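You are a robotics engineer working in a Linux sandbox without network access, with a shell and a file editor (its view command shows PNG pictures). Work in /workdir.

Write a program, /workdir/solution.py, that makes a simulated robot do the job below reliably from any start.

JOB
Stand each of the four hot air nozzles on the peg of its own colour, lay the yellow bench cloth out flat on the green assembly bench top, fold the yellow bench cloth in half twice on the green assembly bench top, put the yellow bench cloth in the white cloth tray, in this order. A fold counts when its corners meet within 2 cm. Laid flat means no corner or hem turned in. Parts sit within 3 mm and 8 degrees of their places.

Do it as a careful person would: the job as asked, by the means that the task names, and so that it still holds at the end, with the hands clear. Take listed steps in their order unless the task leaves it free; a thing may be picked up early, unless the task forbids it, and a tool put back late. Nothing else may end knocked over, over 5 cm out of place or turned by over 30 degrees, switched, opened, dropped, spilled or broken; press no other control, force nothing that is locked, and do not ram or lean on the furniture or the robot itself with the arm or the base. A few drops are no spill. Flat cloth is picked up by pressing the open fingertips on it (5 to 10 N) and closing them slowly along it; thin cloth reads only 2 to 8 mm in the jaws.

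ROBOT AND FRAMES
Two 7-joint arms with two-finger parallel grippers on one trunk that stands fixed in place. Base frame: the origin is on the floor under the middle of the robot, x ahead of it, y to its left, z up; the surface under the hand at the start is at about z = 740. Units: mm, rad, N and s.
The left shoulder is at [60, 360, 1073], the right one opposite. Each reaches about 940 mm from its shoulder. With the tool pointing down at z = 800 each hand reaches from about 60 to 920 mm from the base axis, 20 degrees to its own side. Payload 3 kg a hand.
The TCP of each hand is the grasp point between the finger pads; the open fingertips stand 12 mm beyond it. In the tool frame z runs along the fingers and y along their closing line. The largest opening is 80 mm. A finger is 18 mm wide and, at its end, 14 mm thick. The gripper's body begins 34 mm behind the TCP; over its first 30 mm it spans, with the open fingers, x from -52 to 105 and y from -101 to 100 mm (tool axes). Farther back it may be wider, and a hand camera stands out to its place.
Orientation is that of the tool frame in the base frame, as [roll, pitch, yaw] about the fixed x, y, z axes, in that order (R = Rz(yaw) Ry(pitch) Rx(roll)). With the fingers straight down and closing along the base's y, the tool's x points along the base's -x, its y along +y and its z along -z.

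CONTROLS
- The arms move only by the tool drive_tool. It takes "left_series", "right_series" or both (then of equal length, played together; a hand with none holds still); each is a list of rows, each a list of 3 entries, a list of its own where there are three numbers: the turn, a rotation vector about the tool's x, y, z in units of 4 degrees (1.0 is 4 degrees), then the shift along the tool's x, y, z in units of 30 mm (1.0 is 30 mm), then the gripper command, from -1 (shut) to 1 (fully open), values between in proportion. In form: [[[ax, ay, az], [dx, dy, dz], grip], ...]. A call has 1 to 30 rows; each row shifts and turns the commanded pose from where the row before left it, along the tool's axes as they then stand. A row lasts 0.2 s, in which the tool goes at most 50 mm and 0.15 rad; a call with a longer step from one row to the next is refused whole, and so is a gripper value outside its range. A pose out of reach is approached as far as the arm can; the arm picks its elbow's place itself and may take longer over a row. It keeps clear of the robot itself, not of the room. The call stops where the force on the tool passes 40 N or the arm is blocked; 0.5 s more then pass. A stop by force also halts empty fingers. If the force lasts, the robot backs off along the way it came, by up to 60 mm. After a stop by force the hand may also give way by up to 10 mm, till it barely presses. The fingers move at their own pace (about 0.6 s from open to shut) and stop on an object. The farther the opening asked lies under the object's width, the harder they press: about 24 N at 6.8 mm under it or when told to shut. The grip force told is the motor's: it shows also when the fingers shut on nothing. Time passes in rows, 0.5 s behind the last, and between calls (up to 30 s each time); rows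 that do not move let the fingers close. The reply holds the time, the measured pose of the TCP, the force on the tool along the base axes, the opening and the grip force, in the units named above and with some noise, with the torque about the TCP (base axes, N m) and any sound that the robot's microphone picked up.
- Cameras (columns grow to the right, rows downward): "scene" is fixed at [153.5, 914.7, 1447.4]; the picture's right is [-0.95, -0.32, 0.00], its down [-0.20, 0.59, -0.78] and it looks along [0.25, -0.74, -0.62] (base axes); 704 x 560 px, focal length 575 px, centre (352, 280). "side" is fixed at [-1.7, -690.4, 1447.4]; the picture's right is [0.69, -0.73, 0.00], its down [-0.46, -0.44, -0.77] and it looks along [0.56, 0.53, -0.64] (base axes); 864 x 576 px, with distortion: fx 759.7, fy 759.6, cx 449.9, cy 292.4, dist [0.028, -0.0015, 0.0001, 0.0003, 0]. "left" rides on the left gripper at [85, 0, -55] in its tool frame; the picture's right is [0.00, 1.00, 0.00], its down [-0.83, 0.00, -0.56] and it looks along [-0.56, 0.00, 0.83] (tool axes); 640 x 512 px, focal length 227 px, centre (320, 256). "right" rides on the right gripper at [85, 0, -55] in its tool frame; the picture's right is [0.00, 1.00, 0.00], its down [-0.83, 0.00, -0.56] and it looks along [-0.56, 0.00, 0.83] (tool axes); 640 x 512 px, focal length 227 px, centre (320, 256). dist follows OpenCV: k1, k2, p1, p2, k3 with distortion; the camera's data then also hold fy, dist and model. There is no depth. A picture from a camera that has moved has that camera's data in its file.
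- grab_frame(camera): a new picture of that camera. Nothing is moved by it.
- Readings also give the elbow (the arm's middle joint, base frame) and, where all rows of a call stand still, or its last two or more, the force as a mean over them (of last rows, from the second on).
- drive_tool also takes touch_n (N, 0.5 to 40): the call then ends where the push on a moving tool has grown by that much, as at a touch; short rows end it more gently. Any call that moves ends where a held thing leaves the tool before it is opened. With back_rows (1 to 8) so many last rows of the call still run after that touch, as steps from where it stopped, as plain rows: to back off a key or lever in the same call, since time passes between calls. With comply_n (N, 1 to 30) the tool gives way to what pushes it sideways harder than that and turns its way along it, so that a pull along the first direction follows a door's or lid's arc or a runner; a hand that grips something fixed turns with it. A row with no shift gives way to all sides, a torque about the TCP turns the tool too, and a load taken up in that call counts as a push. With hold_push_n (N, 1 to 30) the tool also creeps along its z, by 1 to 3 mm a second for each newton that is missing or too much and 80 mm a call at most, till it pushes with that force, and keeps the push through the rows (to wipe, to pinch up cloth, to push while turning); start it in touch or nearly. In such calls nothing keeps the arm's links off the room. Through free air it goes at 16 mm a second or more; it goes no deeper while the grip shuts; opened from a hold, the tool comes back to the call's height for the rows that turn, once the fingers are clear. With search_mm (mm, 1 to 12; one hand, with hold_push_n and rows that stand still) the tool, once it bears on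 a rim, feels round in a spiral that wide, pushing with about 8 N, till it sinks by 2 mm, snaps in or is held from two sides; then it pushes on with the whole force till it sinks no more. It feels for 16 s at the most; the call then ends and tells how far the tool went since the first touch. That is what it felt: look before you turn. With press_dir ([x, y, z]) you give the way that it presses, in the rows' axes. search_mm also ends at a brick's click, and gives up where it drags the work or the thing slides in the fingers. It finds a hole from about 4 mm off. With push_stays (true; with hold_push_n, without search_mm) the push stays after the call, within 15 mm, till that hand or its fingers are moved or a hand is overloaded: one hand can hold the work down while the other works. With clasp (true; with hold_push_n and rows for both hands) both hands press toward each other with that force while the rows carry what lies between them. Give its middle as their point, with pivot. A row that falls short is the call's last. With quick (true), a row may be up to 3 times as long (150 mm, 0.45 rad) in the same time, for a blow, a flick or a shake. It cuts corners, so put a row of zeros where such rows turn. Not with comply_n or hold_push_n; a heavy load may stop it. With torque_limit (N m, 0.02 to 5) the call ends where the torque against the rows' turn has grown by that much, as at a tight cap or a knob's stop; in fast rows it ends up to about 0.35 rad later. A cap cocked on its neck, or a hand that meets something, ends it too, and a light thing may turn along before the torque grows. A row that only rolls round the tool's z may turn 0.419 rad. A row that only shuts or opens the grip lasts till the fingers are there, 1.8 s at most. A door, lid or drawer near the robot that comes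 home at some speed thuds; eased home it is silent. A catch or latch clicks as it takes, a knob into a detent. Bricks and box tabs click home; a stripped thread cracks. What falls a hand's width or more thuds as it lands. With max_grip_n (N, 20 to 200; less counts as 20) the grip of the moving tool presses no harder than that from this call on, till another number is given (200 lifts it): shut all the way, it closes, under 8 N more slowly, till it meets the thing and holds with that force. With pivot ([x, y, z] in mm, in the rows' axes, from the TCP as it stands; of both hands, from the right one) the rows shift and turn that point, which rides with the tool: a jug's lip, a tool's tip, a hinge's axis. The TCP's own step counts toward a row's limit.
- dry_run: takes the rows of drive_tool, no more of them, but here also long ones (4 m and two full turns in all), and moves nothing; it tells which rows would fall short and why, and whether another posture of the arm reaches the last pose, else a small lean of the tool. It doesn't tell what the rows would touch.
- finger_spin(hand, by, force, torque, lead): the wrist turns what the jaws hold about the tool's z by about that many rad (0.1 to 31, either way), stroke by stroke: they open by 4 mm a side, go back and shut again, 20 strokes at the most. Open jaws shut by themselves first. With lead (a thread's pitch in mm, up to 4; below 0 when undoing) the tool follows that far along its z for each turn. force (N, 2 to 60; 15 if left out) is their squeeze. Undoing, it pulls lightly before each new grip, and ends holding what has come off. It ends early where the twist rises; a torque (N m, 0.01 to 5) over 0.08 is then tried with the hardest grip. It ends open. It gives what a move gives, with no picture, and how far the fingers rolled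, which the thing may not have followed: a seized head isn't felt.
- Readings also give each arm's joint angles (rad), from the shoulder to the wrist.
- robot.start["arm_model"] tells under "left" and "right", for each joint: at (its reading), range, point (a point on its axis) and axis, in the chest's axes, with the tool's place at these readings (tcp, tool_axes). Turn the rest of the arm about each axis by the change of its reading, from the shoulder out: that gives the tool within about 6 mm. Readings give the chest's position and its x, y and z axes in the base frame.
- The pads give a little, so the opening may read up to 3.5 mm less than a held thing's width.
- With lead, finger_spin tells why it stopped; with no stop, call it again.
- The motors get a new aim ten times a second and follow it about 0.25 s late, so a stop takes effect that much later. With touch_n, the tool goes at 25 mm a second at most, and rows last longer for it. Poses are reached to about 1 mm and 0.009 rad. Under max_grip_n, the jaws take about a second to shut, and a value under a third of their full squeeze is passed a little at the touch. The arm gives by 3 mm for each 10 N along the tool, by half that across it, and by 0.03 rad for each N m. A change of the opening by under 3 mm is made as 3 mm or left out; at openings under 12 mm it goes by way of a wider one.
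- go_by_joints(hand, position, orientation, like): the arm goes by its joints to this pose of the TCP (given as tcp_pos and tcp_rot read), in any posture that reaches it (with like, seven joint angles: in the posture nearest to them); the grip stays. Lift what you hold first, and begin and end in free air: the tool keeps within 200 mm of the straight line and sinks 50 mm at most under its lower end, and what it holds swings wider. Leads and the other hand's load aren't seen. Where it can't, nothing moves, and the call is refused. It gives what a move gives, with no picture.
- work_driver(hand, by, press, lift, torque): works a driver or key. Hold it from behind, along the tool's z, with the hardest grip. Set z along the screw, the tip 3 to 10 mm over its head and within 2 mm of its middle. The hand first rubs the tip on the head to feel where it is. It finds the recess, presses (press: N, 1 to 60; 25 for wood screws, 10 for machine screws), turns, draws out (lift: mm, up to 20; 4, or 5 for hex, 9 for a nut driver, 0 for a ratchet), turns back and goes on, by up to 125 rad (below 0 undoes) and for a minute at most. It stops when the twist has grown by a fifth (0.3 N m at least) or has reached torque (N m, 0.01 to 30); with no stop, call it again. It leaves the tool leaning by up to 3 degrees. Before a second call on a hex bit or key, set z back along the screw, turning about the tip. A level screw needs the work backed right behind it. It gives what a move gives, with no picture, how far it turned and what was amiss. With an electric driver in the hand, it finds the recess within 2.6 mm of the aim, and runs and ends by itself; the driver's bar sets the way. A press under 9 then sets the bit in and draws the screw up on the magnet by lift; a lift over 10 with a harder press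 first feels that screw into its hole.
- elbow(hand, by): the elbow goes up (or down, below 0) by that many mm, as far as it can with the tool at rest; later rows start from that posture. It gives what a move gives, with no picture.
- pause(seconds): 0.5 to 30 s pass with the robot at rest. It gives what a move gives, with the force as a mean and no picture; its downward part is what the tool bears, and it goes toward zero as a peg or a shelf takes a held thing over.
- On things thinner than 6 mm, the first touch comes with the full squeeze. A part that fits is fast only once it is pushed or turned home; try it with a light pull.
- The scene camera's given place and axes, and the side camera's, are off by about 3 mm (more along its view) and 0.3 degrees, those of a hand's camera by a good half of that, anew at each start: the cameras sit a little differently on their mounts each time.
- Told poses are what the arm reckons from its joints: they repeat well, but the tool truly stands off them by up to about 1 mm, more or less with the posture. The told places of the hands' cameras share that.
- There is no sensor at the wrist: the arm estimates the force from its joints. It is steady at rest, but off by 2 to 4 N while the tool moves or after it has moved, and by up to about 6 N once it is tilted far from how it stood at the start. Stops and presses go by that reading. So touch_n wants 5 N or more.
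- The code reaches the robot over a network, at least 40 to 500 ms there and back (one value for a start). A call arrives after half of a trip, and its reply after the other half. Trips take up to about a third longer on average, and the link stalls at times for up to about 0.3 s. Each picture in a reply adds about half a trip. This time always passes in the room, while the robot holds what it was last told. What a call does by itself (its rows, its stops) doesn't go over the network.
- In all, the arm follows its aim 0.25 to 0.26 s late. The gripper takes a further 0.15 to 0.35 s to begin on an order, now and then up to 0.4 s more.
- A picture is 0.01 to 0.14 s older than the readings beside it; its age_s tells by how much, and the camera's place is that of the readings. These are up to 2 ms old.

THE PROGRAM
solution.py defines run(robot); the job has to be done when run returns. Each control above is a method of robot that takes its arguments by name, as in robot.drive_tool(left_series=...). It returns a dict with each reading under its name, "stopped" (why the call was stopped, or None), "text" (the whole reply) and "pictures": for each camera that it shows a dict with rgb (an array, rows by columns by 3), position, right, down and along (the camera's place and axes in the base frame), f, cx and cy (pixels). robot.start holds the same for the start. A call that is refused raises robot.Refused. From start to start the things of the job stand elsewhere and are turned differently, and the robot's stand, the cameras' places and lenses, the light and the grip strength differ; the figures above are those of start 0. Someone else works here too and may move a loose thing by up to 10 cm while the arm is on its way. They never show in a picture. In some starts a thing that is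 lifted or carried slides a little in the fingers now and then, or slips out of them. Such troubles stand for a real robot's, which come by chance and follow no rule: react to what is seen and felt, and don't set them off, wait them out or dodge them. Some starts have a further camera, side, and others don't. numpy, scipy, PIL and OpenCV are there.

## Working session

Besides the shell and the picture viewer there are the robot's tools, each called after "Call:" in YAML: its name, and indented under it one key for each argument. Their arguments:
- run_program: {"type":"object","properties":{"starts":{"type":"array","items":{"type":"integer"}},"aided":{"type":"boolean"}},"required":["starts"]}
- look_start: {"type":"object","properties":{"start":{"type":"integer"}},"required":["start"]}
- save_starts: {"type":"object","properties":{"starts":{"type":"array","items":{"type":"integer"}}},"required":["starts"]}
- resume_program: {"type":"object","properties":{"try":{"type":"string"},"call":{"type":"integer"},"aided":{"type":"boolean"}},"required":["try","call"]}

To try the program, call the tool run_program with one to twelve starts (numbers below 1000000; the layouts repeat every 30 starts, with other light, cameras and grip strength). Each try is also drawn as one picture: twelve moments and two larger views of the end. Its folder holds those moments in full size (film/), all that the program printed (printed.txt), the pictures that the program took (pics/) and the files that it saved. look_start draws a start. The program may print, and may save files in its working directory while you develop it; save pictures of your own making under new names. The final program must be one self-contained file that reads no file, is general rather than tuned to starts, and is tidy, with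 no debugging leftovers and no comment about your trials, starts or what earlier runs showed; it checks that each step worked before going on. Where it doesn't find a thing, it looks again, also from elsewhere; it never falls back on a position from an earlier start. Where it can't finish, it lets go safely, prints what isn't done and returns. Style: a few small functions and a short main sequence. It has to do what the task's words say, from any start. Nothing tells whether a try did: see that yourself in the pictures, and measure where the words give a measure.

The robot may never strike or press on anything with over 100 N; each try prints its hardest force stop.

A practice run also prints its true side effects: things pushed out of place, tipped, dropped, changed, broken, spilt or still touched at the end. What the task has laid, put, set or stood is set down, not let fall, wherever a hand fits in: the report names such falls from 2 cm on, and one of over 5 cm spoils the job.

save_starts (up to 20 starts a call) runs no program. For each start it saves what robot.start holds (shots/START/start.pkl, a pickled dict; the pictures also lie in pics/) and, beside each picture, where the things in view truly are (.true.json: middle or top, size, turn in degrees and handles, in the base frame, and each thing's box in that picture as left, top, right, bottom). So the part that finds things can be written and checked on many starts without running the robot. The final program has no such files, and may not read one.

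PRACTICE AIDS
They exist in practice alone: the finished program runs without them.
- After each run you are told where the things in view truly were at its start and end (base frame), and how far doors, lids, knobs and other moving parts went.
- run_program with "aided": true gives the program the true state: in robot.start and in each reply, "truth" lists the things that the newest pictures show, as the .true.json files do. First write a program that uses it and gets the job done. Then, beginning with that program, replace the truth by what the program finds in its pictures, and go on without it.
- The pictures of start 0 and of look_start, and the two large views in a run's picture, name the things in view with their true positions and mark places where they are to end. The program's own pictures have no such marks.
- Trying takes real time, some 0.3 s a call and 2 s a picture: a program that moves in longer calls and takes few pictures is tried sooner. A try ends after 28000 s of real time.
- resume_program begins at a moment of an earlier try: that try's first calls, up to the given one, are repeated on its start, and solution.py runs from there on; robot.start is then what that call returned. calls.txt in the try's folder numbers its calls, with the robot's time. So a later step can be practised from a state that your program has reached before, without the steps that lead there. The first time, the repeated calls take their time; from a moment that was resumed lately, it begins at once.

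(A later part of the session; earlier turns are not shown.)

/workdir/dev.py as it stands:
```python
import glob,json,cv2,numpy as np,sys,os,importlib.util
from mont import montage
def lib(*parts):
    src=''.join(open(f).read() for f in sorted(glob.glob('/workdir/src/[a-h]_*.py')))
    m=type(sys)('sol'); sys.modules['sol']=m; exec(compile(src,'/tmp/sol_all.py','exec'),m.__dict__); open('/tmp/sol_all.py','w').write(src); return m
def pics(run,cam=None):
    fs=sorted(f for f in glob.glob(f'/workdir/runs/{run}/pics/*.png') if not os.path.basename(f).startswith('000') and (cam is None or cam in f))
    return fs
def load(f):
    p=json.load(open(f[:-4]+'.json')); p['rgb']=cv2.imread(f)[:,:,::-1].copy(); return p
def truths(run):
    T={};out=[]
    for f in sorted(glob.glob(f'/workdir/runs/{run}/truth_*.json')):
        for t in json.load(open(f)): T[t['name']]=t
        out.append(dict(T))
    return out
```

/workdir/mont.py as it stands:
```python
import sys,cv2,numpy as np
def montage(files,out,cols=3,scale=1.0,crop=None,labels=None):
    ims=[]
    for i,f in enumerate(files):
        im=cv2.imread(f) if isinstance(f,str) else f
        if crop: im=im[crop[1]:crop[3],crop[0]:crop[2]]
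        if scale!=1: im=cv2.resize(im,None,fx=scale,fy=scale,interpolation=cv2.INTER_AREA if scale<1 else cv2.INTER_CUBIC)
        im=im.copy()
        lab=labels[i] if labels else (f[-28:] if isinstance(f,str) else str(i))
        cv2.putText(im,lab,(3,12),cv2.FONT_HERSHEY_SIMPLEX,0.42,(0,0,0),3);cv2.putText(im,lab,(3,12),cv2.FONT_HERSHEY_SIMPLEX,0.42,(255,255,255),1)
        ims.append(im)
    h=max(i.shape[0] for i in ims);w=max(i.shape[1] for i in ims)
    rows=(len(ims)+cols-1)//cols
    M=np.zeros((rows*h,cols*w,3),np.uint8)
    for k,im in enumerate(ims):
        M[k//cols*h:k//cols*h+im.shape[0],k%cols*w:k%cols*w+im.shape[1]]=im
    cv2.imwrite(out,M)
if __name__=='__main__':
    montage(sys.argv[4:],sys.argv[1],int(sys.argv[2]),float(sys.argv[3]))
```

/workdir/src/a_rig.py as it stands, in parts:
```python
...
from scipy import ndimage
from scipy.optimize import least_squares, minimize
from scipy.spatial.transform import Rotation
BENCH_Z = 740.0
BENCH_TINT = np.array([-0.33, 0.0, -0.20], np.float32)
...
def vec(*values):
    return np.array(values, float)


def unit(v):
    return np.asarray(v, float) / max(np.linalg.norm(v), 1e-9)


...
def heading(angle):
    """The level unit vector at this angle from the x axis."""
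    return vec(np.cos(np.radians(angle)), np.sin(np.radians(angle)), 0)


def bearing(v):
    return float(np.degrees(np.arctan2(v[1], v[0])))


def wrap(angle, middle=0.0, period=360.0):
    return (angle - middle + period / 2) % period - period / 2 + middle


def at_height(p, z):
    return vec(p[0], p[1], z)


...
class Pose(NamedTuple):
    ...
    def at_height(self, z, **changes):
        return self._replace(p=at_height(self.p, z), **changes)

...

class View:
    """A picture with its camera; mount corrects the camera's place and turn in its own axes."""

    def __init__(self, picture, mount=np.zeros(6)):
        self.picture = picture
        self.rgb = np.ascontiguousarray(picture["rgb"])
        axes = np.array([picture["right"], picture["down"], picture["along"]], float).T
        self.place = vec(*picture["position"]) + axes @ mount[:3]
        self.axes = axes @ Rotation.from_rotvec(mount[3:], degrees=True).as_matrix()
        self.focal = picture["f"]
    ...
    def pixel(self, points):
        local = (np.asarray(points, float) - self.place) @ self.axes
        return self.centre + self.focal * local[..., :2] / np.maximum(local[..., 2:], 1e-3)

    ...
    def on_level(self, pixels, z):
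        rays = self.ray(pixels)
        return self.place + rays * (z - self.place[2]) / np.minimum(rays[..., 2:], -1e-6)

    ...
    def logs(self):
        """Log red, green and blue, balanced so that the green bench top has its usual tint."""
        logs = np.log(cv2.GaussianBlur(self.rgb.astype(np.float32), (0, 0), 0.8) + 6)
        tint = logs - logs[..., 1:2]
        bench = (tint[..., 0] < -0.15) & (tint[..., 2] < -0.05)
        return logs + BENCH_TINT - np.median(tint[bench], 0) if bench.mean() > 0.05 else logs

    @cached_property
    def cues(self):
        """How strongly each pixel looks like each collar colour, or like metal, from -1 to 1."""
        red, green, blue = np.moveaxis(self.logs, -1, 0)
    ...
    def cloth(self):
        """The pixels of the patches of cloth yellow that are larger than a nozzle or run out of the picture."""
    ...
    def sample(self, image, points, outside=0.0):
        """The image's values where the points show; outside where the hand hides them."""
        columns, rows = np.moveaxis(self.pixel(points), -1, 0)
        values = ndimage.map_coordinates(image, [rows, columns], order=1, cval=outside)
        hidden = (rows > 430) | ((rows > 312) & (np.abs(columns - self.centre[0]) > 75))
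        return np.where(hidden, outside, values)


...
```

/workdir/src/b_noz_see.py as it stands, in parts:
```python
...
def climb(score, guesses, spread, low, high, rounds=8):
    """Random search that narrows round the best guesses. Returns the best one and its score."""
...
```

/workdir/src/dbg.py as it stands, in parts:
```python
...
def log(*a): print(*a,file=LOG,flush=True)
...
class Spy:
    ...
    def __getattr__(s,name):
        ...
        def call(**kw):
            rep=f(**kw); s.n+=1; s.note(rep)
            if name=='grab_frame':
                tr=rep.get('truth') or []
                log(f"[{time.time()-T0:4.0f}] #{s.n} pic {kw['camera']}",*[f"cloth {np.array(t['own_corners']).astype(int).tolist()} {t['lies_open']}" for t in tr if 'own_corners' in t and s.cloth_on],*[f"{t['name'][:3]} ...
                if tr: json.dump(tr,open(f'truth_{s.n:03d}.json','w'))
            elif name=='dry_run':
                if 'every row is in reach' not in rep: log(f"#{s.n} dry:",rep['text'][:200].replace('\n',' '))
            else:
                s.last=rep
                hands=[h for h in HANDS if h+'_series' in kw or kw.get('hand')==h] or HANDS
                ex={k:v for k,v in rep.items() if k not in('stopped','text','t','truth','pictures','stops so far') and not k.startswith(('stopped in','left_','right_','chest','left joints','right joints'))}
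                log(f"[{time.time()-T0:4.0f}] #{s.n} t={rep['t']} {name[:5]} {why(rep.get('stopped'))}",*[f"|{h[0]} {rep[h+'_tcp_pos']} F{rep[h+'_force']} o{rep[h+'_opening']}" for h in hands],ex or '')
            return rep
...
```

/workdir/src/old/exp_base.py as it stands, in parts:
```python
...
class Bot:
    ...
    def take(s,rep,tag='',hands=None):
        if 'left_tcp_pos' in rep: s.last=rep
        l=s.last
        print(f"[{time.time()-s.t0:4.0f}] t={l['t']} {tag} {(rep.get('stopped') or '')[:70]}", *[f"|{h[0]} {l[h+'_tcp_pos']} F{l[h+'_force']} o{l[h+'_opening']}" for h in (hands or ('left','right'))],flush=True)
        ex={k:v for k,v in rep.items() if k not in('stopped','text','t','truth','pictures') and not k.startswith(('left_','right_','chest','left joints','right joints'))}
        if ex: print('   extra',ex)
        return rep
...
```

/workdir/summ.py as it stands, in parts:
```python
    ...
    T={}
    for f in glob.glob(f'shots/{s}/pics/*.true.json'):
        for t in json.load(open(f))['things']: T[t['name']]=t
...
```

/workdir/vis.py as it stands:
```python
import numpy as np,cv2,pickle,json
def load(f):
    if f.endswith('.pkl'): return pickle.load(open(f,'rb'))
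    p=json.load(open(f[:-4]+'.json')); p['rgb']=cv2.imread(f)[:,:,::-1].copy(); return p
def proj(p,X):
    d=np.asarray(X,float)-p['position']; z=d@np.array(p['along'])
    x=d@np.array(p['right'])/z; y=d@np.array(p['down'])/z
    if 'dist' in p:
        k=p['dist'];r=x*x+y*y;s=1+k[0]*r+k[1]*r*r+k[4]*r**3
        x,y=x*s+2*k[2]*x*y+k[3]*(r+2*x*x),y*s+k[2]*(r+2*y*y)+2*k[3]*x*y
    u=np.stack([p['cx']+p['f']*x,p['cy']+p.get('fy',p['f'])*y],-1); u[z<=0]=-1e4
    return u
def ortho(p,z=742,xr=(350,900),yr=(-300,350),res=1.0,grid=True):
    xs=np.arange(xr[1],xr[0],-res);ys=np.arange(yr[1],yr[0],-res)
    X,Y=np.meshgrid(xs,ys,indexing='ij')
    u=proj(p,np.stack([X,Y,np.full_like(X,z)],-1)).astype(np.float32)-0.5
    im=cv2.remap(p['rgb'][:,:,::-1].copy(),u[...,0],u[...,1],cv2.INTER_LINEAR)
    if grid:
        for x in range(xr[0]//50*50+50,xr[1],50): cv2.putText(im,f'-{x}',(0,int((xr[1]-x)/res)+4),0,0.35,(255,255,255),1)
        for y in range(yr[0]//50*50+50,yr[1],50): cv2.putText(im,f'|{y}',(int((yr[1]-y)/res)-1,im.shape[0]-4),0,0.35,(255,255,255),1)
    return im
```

View /workdir/view/a.png

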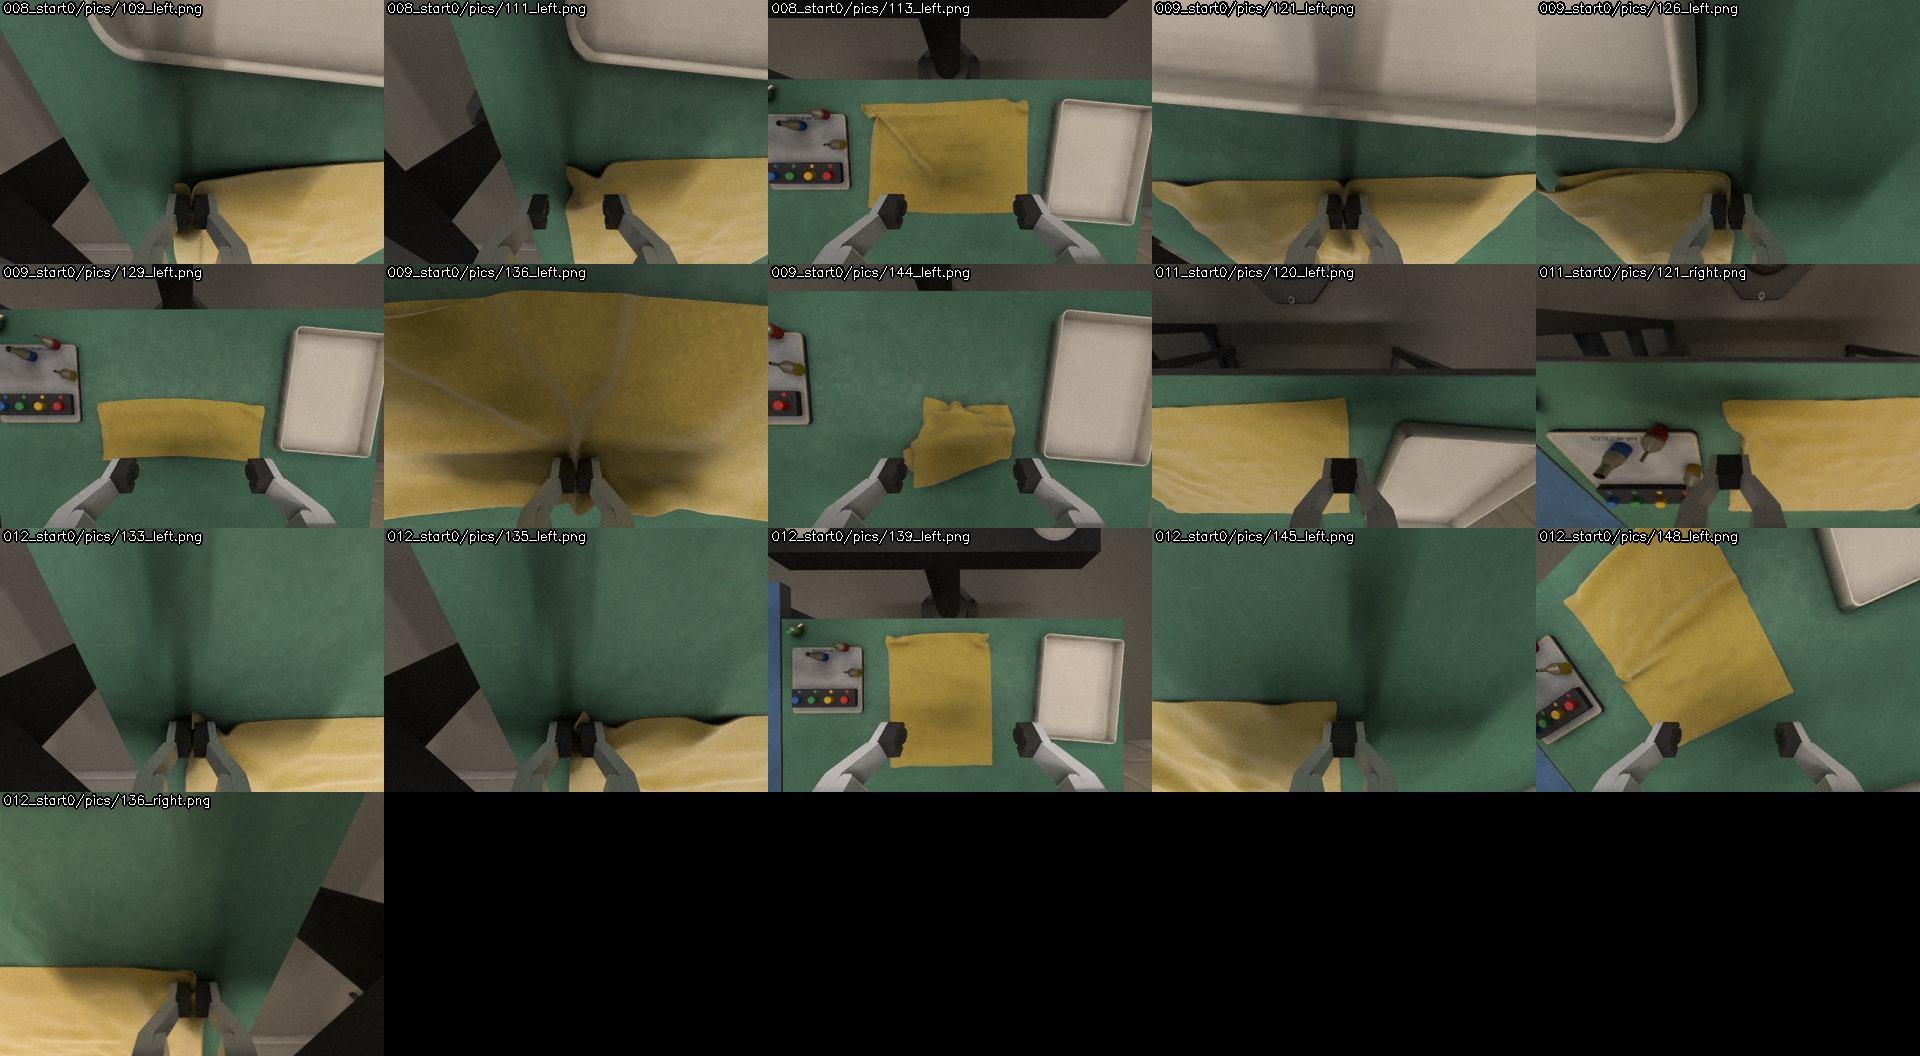

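```bash
cd /workdir; ls shots/0 shots/0/pics; python3 - <<'E'
from dev import *
from vis import ortho,proj
ims=[];lab=[]
for s in range(30):
    best=None
    for cam in ('left','right','scene','side'):
        fs=glob.glob(f'shots/{s}/pics/*{cam}.png')
        if not fs: continue
        f=fs[0]; p=load(f); T=json.load(open(f[:-4]+'.true.json'))
        T=T if isinstance(T,list) else T.get('things',T)
        c=[t for t in T if 'own_corners' in t]
        if not c: continue
        c=c[0]; u=proj(p,np.array([c['centre']]))[0]
        if cam in('left','right') and not(40<u[0]<600 and 40<u[1]<290): continue
        best=(p,c,cam);break
    p,c,cam=best; x,y=map(int,c['centre'][:2])
    im=p['rgb'][:,:,::-1].copy(); u=proj(p,np.array([c['centre']]))[0]
    r=70 if cam in('left','right') else 85
    K=300/(2*r)
    M=np.array([[K,0,150-K*u[0]],[0,K,150-K*u[1]]]); im=cv2.warpAffine(im,M,(300,300),flags=cv2.INTER_CUBIC)
    for q,w in zip(proj(p,np.array(c['own_corners'])),c['own_corners']):
        v=(M@[*q,1]).astype(int); cv2.circle(im,tuple(map(int,v)),4,(0,0,255),1); cv2.putText(im,str(int(w[2]-740)),(int(v[0])+4,int(v[1])),0,0.35,(255,255,255),1)
    ims.append(im);lab.append(f'{s} {cam}')
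montage(ims,'view/a.png',6,1,labels=lab)
E
```

```text
shots/0:
pics
start.pkl

shots/0/pics:
000_left.json
000_left.png
000_left.true.json
000_right.json
000_right.png
000_right.true.json
000_scene.json
000_scene.png
000_scene.true.json
000_side.json
000_side.png
000_side.true.json
```

View /workdir/view/a.png

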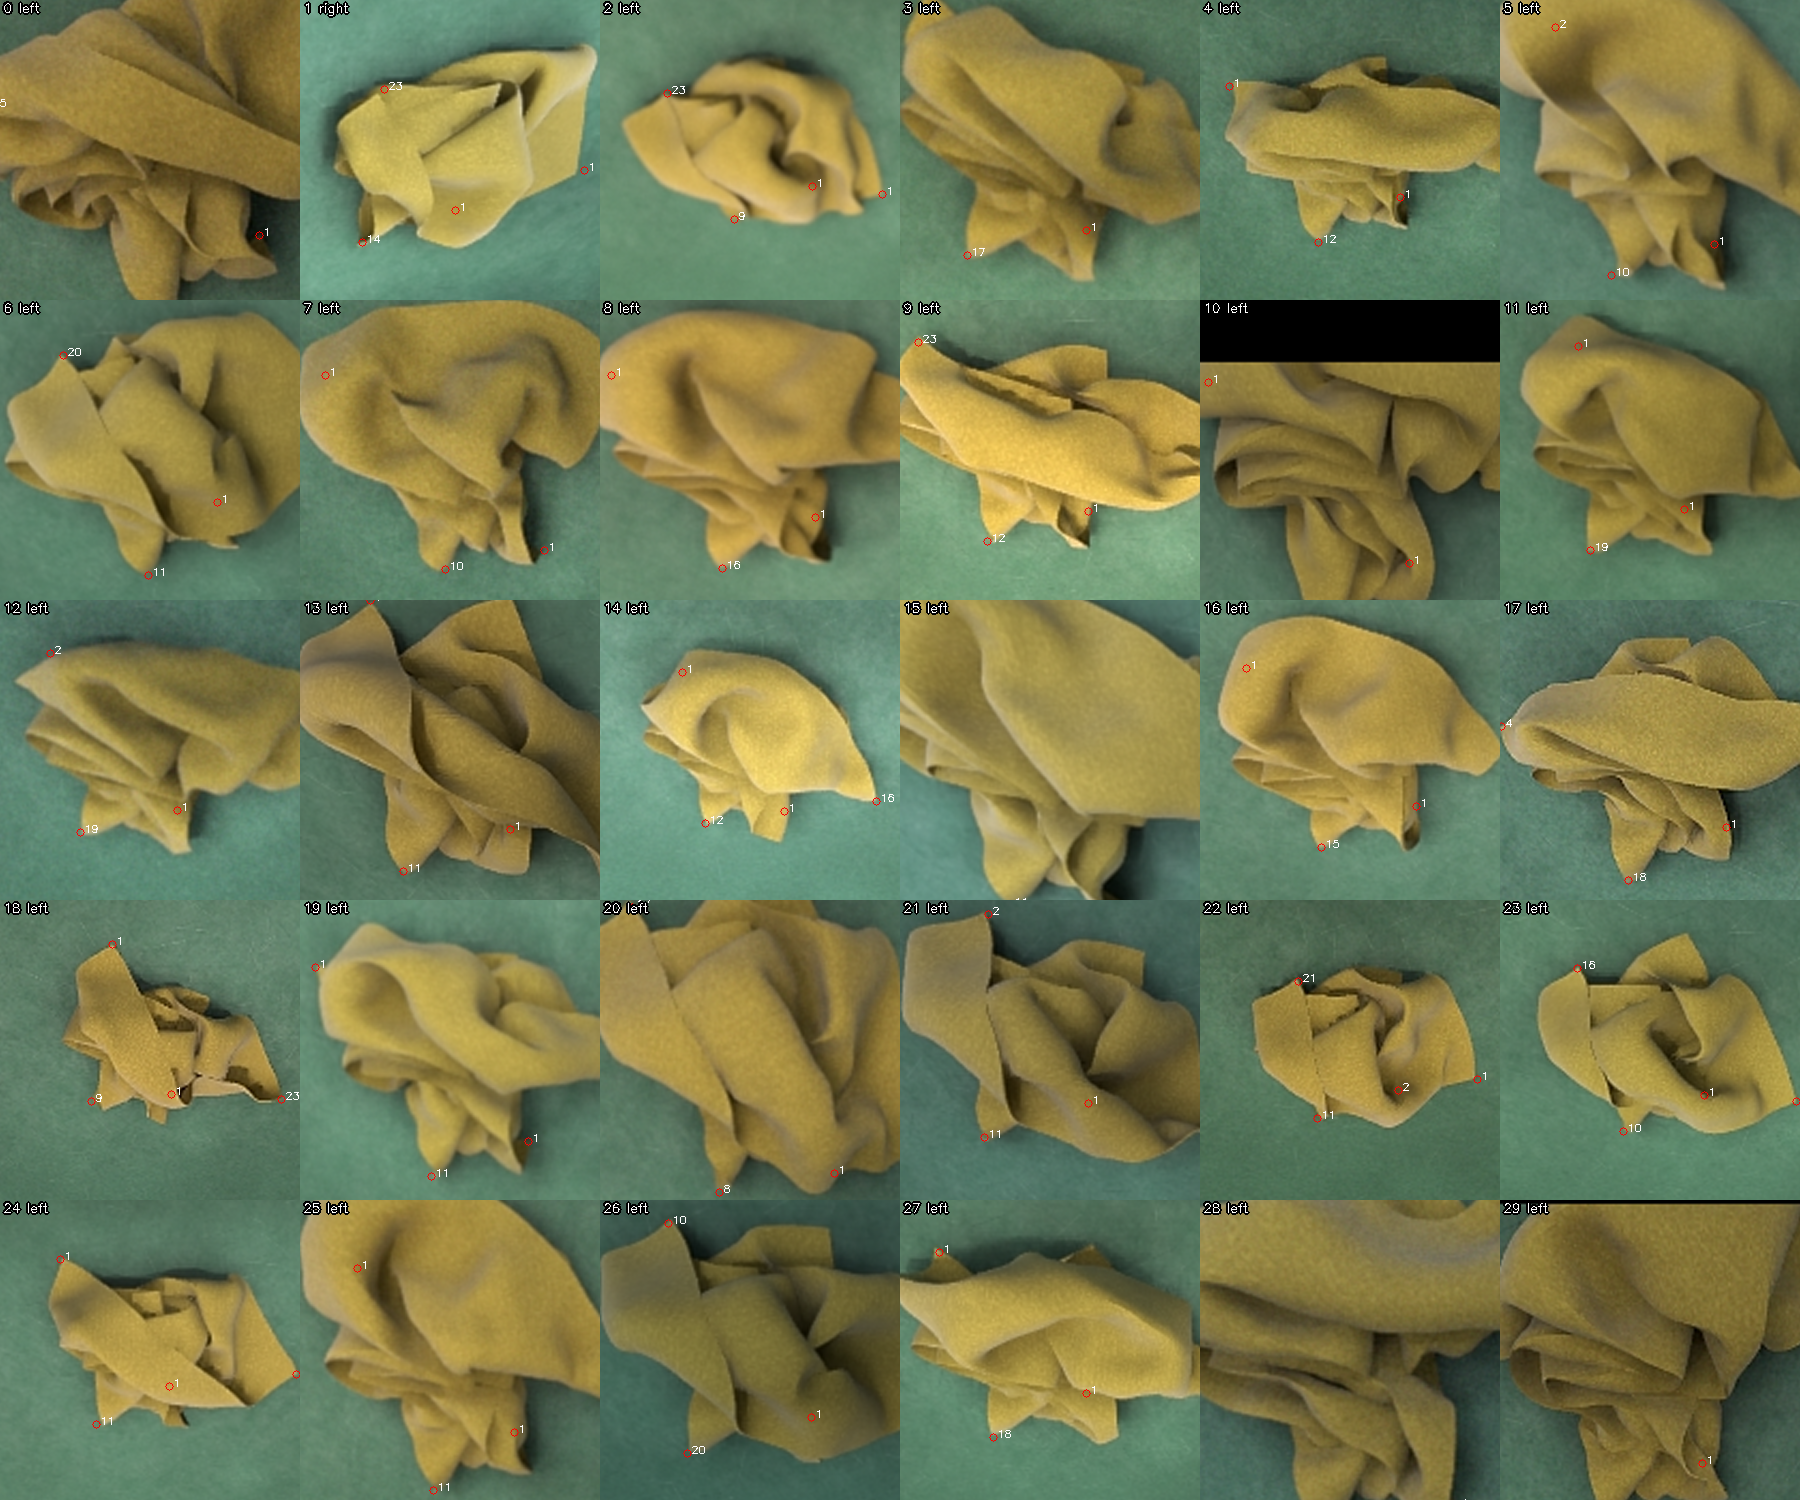

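```bash
cd /workdir; cat > src/d_cloth_see.py <<'E'


# ---------------------------------------------------------------- finding the cloth and the tray

CLOTH_LONG, CLOTH_SHORT = 420.0, 300.0
TRAY_LONG, TRAY_SHORT, TRAY_RIM_Z, TRAY_FLOOR_Z = 285.0, 215.0, 770.0, 744.0
MAP_ORIGIN = vec(200, -450, BENCH_Z + 2)
MAP = MAP_ORIGIN + np.moveaxis(np.indices((850, 1100, 1))[..., 0], 0, -1)


class Corner(NamedTuple):
    apex: np.ndarray
    hems: tuple

    def along(self, place):
        """The hem that runs to this place and the other hem, or None if neither runs there."""
        hem, other = sorted(self.hems, key=lambda hem: -hem @ (place - self.apex))
        return (hem, other) if hem @ unit(at_height(place - self.apex, 0)) > 0.94 else None


class Patch:
    """The cloth as it shows on the bench: its cells and its outline, both a millimetre apart."""

    def __init__(self, view):
        mask = view.sample(view.cloth.astype(np.float32), MAP) > 0.5
        count, labels, stats, _ = cv2.connectedComponentsWithStats(mask.astype(np.uint8))
        if count < 2 or stats[1:, cv2.CC_STAT_AREA].max() < 3000:
            raise Slipped
        mask = labels == 1 + stats[1:, cv2.CC_STAT_AREA].argmax()
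        columns, rows = cv2.findContours(mask.astype(np.uint8), cv2.RETR_EXTERNAL, cv2.CHAIN_APPROX_NONE)[0][0][:, 0].T
        outline = ndimage.gaussian_filter1d(MAP[rows, columns], 1.5, axis=0, mode="wrap")
        run = np.cumsum(np.linalg.norm(outline - np.roll(outline, 1, 0), axis=1))
        self.outline = outline[np.searchsorted(run, np.arange(run[-1]))]
        self.cells = MAP[mask]
        self.middle = self.cells.mean(0)

    @cached_property
    def box(self):
        """The length and width of the smallest rectangle round the cloth, and the bearing of its long side."""
        _, (first, second), turn = cv2.minAreaRect(self.outline[:, :2].astype(np.float32))
        return max(first, second), min(first, second), wrap(turn + 90 * (second > first), 0, 180)

    def extreme(self, direction):
        reach = self.outline @ direction
        return self.outline[reach > reach.max() - 1].mean(0)

    def quad(self, turn):
        """The outermost places towards the four diagonals, as [near, far] by [right, left] of this bearing."""
        return vec(*([self.extreme(heading(turn + angle)) for angle in end] for end in ((-135, 135), (-45, 45))))

    def edge(self, start, direction):
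        """Where a line from inside leaves the cloth."""
        offsets = self.outline - start
        aside = np.abs(np.cross(offsets, direction)[:, 2])
        return start + (offsets[aside < 12] @ direction)[offsets[aside < 12] @ direction > 0].mean() * direction

    @cached_property
    def corners(self):
        """The sharp, square corners with two straight hems."""
        def hem(index, way):
            points = np.take(self.outline, index + way * np.arange(8, 50), axis=0, mode="wrap")
            direction = np.linalg.svd(points - points.mean(0), full_matrices=False)[2][0]
            crooked = np.abs(np.cross(points - points.mean(0), direction)).max()
            return points.mean(0), direction * np.sign(direction @ (points[-1] - points[0])), crooked

        before, after = (np.roll(self.outline, shift, 0) - self.outline for shift in (30, -30))
        bend = np.cross(after, before)[:, 2].clip(0) / np.linalg.norm(after - before, axis=1).clip(1)
        found = []
        for index in np.flatnonzero((bend > 14) & (bend == ndimage.maximum_filter1d(bend, 41, mode="wrap"))):
            (p, u, crooked_u), (q, v, crooked_v) = hem(index, -1), hem(index, 1)
            if abs(u @ v) < 0.3 and max(crooked_u, crooked_v) < 3:
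                apex = p + u * np.cross(q - p, v)[2] / np.cross(u, v)[2]
                if np.linalg.norm(self.outline - apex, axis=1).min() < 7:
                    found.append(Corner(apex, (u, v)))
        return found


class Tray(NamedTuple):
    """The tray's middle and the bearing of its long side."""
    x: float
    y: float
    turn: float

    def rim(self, margin=0.0):
        """Places all round the rim, so far outside it."""
        corners = vec([1, 1], [1, -1], [-1, -1], [-1, 1], [1, 1]) * (TRAY_LONG / 2 + margin, TRAY_SHORT / 2 + margin)
        local = np.concatenate([np.linspace(a, b, 24, endpoint=False) for a, b in zip(corners, corners[1:])])
        return vec(self.x, self.y, TRAY_RIM_Z) + local @ vec(heading(self.turn), heading(self.turn + 90))


def fit_tray(view):
    """The tray, if the view shows a white rim of its size with darker or coloured things outside."""
    red, green, blue = np.moveaxis(view.logs, -1, 0)
    level = np.median(red[view.bench]) if view.bench.any() else np.inf
    white = np.clip(np.minimum.reduce([red - level - 0.35, red - green + 0.13, blue - green + 0.35]) / 0.1, -1, 1)

    def score(guesses, margins=(4, 12)):
        rims = vec(*([Tray(*guess).rim(sign * margin) for sign in (-1, 1) for margin in margins] for guess in guesses))
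        inside, outside = np.split(view.sample(white, rims), 2, axis=1)
        return (inside - outside).mean((1, 2)) / 2

    _, _, stats, middles = cv2.connectedComponentsWithStats((white > 0).astype(np.uint8))
    places = view.on_level(middles[1:][stats[1:, cv2.CC_STAT_AREA] > 3000], TRAY_RIM_Z)
    guesses = [(x + dx, y + dy, turn) for x, y, _ in places for dx, dy in product((-30, 0, 30), repeat=2) for turn in range(-90, 90, 15)]
    if not guesses:
        return None
    rough, _ = climb(lambda g: score(g, (8, 20, 35)), vec(*guesses), vec(20, 20, 8), -np.inf, np.inf)
    best, match = climb(score, rough[None], vec(8, 8, 3), -np.inf, np.inf)
    return Tray(best[0], best[1], wrap(best[2], 0, 180)) if match > 0.55 else None
E
python3 - <<'E'
import re
p='/workdir/src/a_rig.py'; s=open(p).read()
s=s.replace('''        logs = np.log(cv2.GaussianBlur(self.rgb.astype(np.float32), (0, 0), 0.8) + 6)
        tint = logs - logs[..., 1:2]
        bench = (tint[..., 0] < -0.15) & (tint[..., 2] < -0.05)
        return logs + BENCH_TINT - np.median(tint[bench], 0) if bench.mean() > 0.05 else logs
''','''        logs = np.log(cv2.GaussianBlur(self.rgb.astype(np.float32), (0, 0), 0.8) + 6)
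        tints = (logs - logs[..., 1:2])[bench_green(logs)]
        return logs + BENCH_TINT - np.median(tints, 0) if len(tints) > 15000 else logs

    @cached_property
    def bench(self):
        return bench_green(self.logs)
''')
s=s.replace('''class View:
''','''def bench_green(logs):
    return (logs[..., 0] - logs[..., 1] < -0.15) & (logs[..., 2] - logs[..., 1] < -0.05)


class View:
''')
s=s.replace("from scipy.optimize import least_squares, minimize","from scipy.optimize import least_squares")
open(p,'w').write(s)
E
cat > t5.py <<'E'
from dev import *
import time
S=lib()
def draw(view,patch=None,extra=(),truth=None,xr=(250,950),yr=(-350,550),sc=0.55):
    cells=S.MAP[xr[0]-200:xr[1]-200,yr[0]+450:yr[1]+450]
    u=view.pixel(cells).astype(np.float32)
    im=cv2.remap(view.rgb[:,:,::-1].copy(),u[...,0],u[...,1],cv2.INTER_LINEAR)
    P=lambda p:(int(round(p[1]-yr[0])),int(round(p[0]-xr[0])))
    if patch is not None:
        cv2.polylines(im,[np.array([P(p) for p in patch.outline])],True,(255,0,0),1)
        for c in patch.corners:
            for h in c.hems: cv2.line(im,P(c.apex),P(c.apex+40*h),(0,0,255),2)
    for pts in extra:
        for p in pts: cv2.circle(im,P(p),2,(255,0,255),-1)
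    if truth is not None:
        for p in truth: cv2.circle(im,P(p),5,(255,255,255),1)
    return cv2.resize(im[::-1,::-1].copy(),None,fx=sc,fy=sc,interpolation=cv2.INTER_AREA)
if __name__=='__main__':
    ims=[];lab=[]
    fs=sorted(glob.glob('runs/014_start*/pics/002_left.png'))+['runs/005_start0/pics/070_left.png','runs/006_start0/pics/092_left.png','runs/008_start0/pics/113_left.png','runs/009_start0/pics/129_left.png','runs/012_start0/pics/139_left.png','runs/012_start0/pics/148_left.png']
    for f in fs:
        v=S.View(load(f)); t=time.time()
        try: p=S.Patch(v)
        except S.Slipped: p=None
        t1=time.time(); tr=S.fit_tray(v); t2=time.time()
        st=f.split('start')[1].split('/')[0]; T=[x for g in glob.glob(f'shots/{st}/pics/*.true.json') for x in (lambda j:j if isinstance(j,list) else j['things'])(json.load(open(g))) if x['name']=='cloth tray']
        print(f[5:],p and (np.round(p.box),len(p.cells),len(p.corners)),tr and np.round(tr,1),T[0]['centre'],T[0].get('yaw',T[0].get('turn')),round(t1-t,2),round(t2-t1,2))
        ims.append(draw(v,p,[tr.rim()] if tr else []));lab.append(f[5:])
    montage(ims,'view/a.png',4,labels=lab)
E
python3 t5.py; python3 -c "
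import json;print([x for x in (lambda j:j if isinstance(j,list) else j['things'])(json.load(open('/workdir/shots/0/pics/000_scene.true.json'))) if 'cloth' in x['name']])"
```

```text
[{'name': 'yellow bench cloth', 'centre': [534.0, 97.0, 766.0], 'corners': [[459.0, 161.0, 750.0], [516.0, 14.0, 745.0], [627.0, 75.0, 750.0], [523.0, 235.0, 741.0]], 'top_z': 817.0, 'own_corners': [[578.0, 140.0, 741.0], [627.0, 75.0, 750.0], [516.0, 14.0, 745.0], [523.0, 235.0, 741.0]], 'lies_open': 0.17, 'box': [265, 235, 333, 323]}, {'name': 'white cloth tray', 'top': [562.0, 409.0, 744.0], 'size': [206.0, 276.0], 'yaw': 85.0}, {'name': 'cloth tray', 'centre': [562.0, 409.0, 755.0], 'size': [215.0, 285.0, 30.0], 'yaw': -95.0, 'tilt': 0, 'foot_top_z': [740.0, 770.0], 'box': [95, 311, 320, 469]}]Traceback (most recent call last):
  File "/workdir/t5.py", line 25, in <module>
    t1=time.time(); tr=S.fit_tray(v); t2=time.time()
                       ~~~~~~~~~~^^^
  File "/tmp/sol_all.py", line 765, in fit_tray
    best, match = climb(score, rough[None], vec(8, 8, 3), -np.inf, np.inf)
                  ~~~~~^^^^^^^^^^^^^^^^^^^^^^^^^^^^^^^^^^^^^^^^^^^^^^^^^^^
  File "/tmp/sol_all.py", line 370, in climb
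    guesses = np.r_[best, np.repeat(best, 8, 0) + dice.normal(size=(40, len(spread))) * spread * narrowing]
                          ~~~~~~~~~~~~~~~~~~~~~~^~~~~~~~~~~~~~~~~~~~~~~~~~~~~~~~~~~~~~~~~~~~~~~~~~~~~~~~~~
ValueError: operands could not be broadcast together with shapes (8,3) (40,3) 
```

View /workdir/view/a.png

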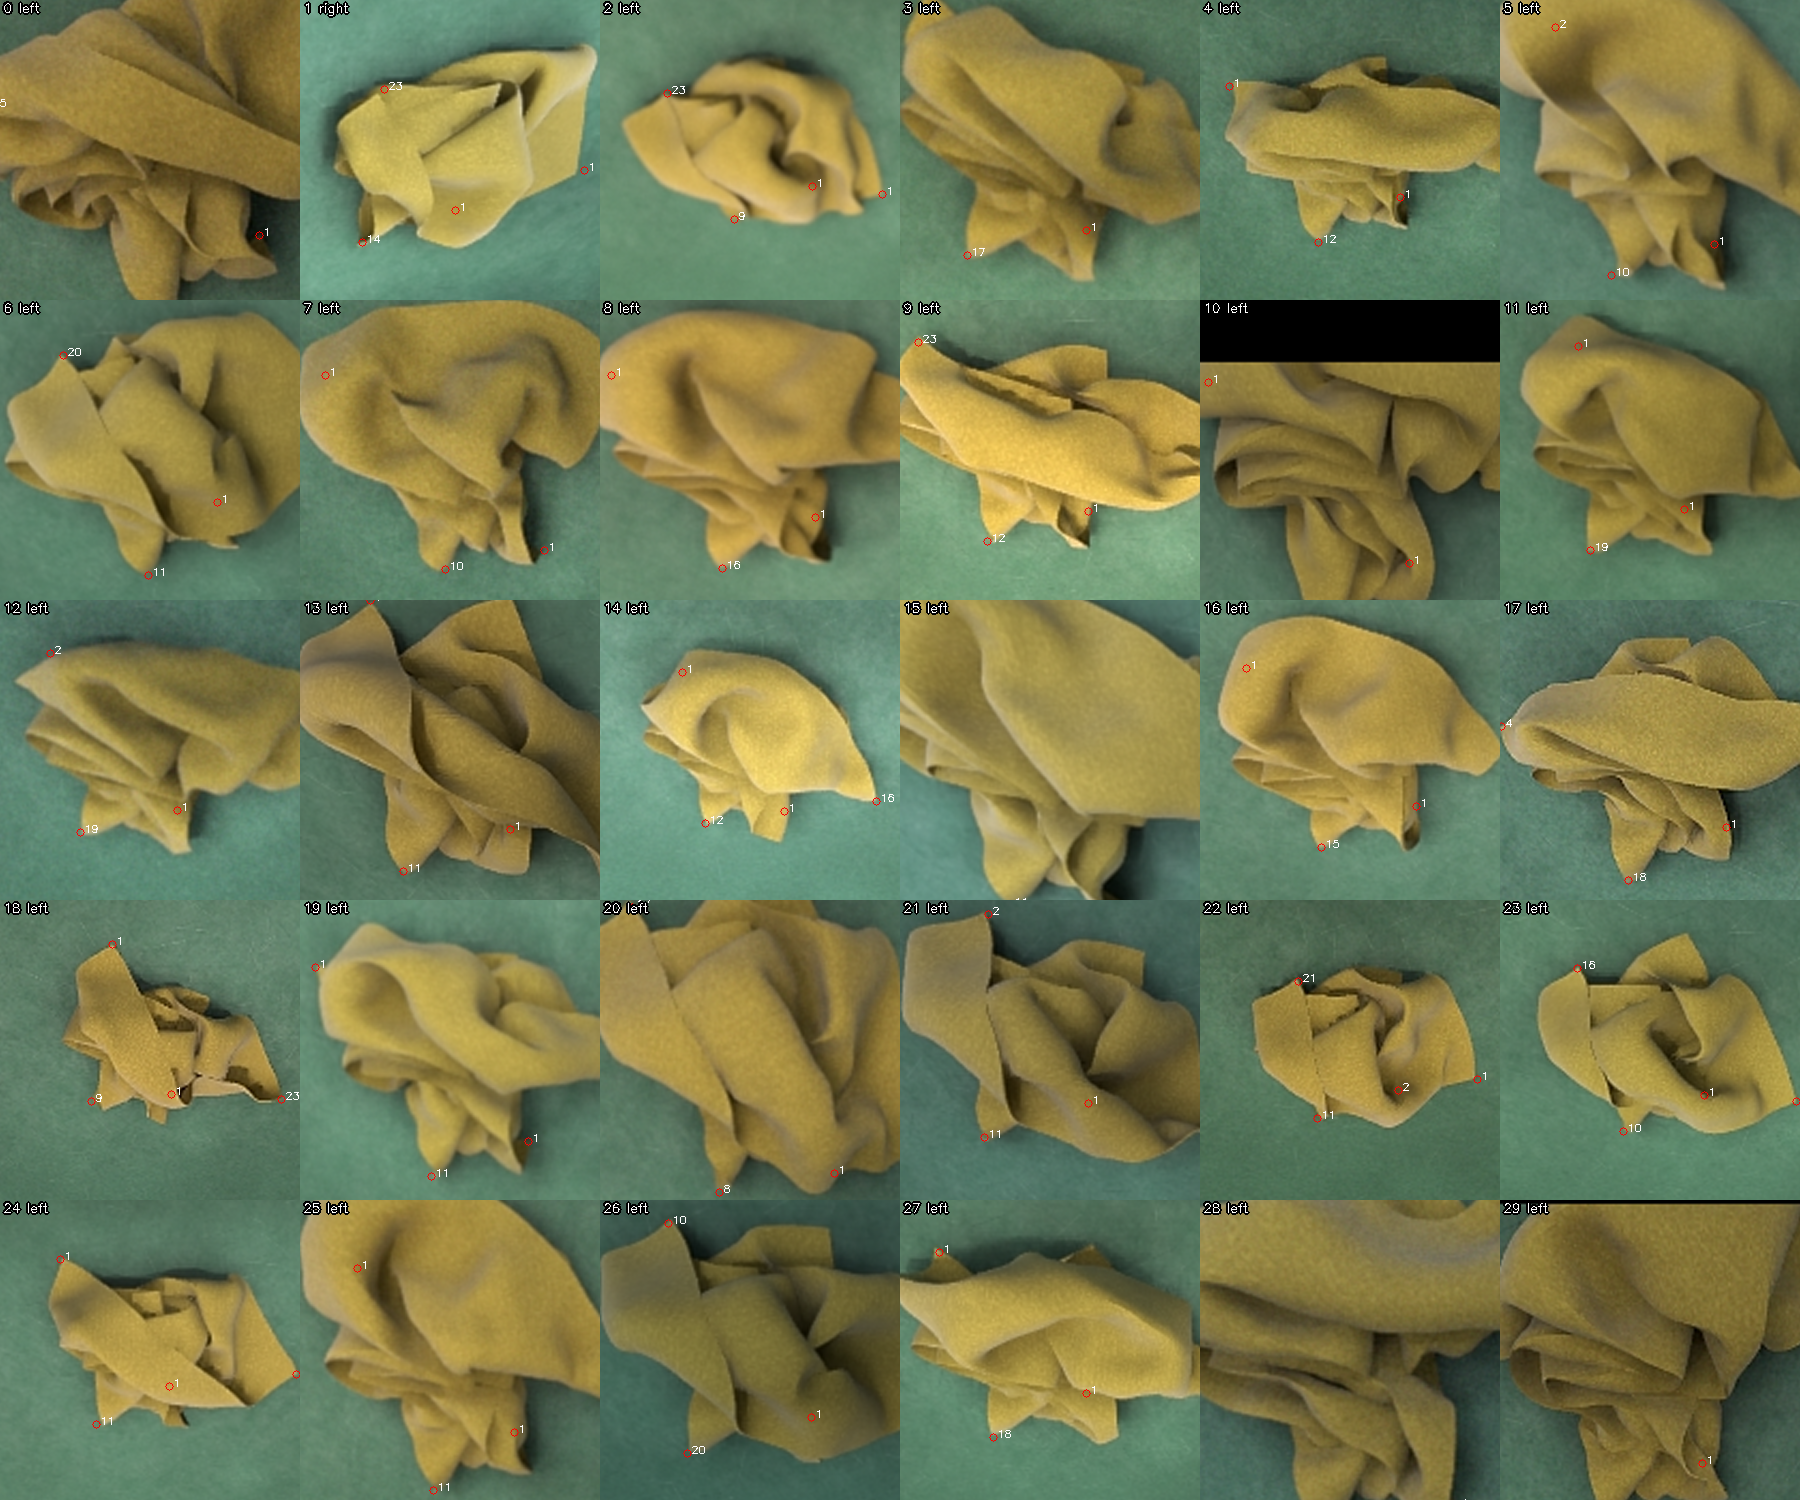

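```bash
cd /workdir; wc -l src/[a-d]_*.py; python3 - <<'E'
p='/workdir/src/b_noz_see.py'; s=open(p).read()
s=s.replace("guesses = np.r_[best, np.repeat(best, 8, 0) + dice.normal(size=(40, len(spread))) * spread * narrowing]","guesses = np.r_[best, np.repeat(best, 8, 0) + dice.normal(size=(8 * len(best), len(spread))) * spread * narrowing]")
open(p,'w').write(s)
E
python3 t5.py
```

```text
  262 src/a_rig.py
  215 src/b_noz_see.py
  180 src/c_noz_do.py
  109 src/d_cloth_see.py
  766 total
014_start1/pics/002_left.png (array([208., 147., -72.]), 24030, 1) [619.7 378.1  -3.5] [619.0, 380.0, 755.0] -93.0 0.19 0.59
014_start10/pics/002_left.png (array([217., 177., -56.]), 21879, 1) [472.1 277.2 -13.6] [469.0, 277.0, 755.0] -104.0 0.26 0.64
014_start13/pics/002_left.png (array([188., 153., -82.]), 17714, 0) [523.4 273.2  14.1] [523.0, 275.0, 755.0] -76.0 0.25 0.59Traceback (most recent call last):
  File "/workdir/t5.py", line 27, in <module>
    print(f[5:],p and (np.round(p.box),len(p.cells),len(p.corners)),tr and np.round(tr,1),T[0]['centre'],T[0].get('yaw',T[0].get('turn')),round(t1-t,2),round(t2-t1,2))
                                                                                          ~^^^
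IndexError: list index out of range
```

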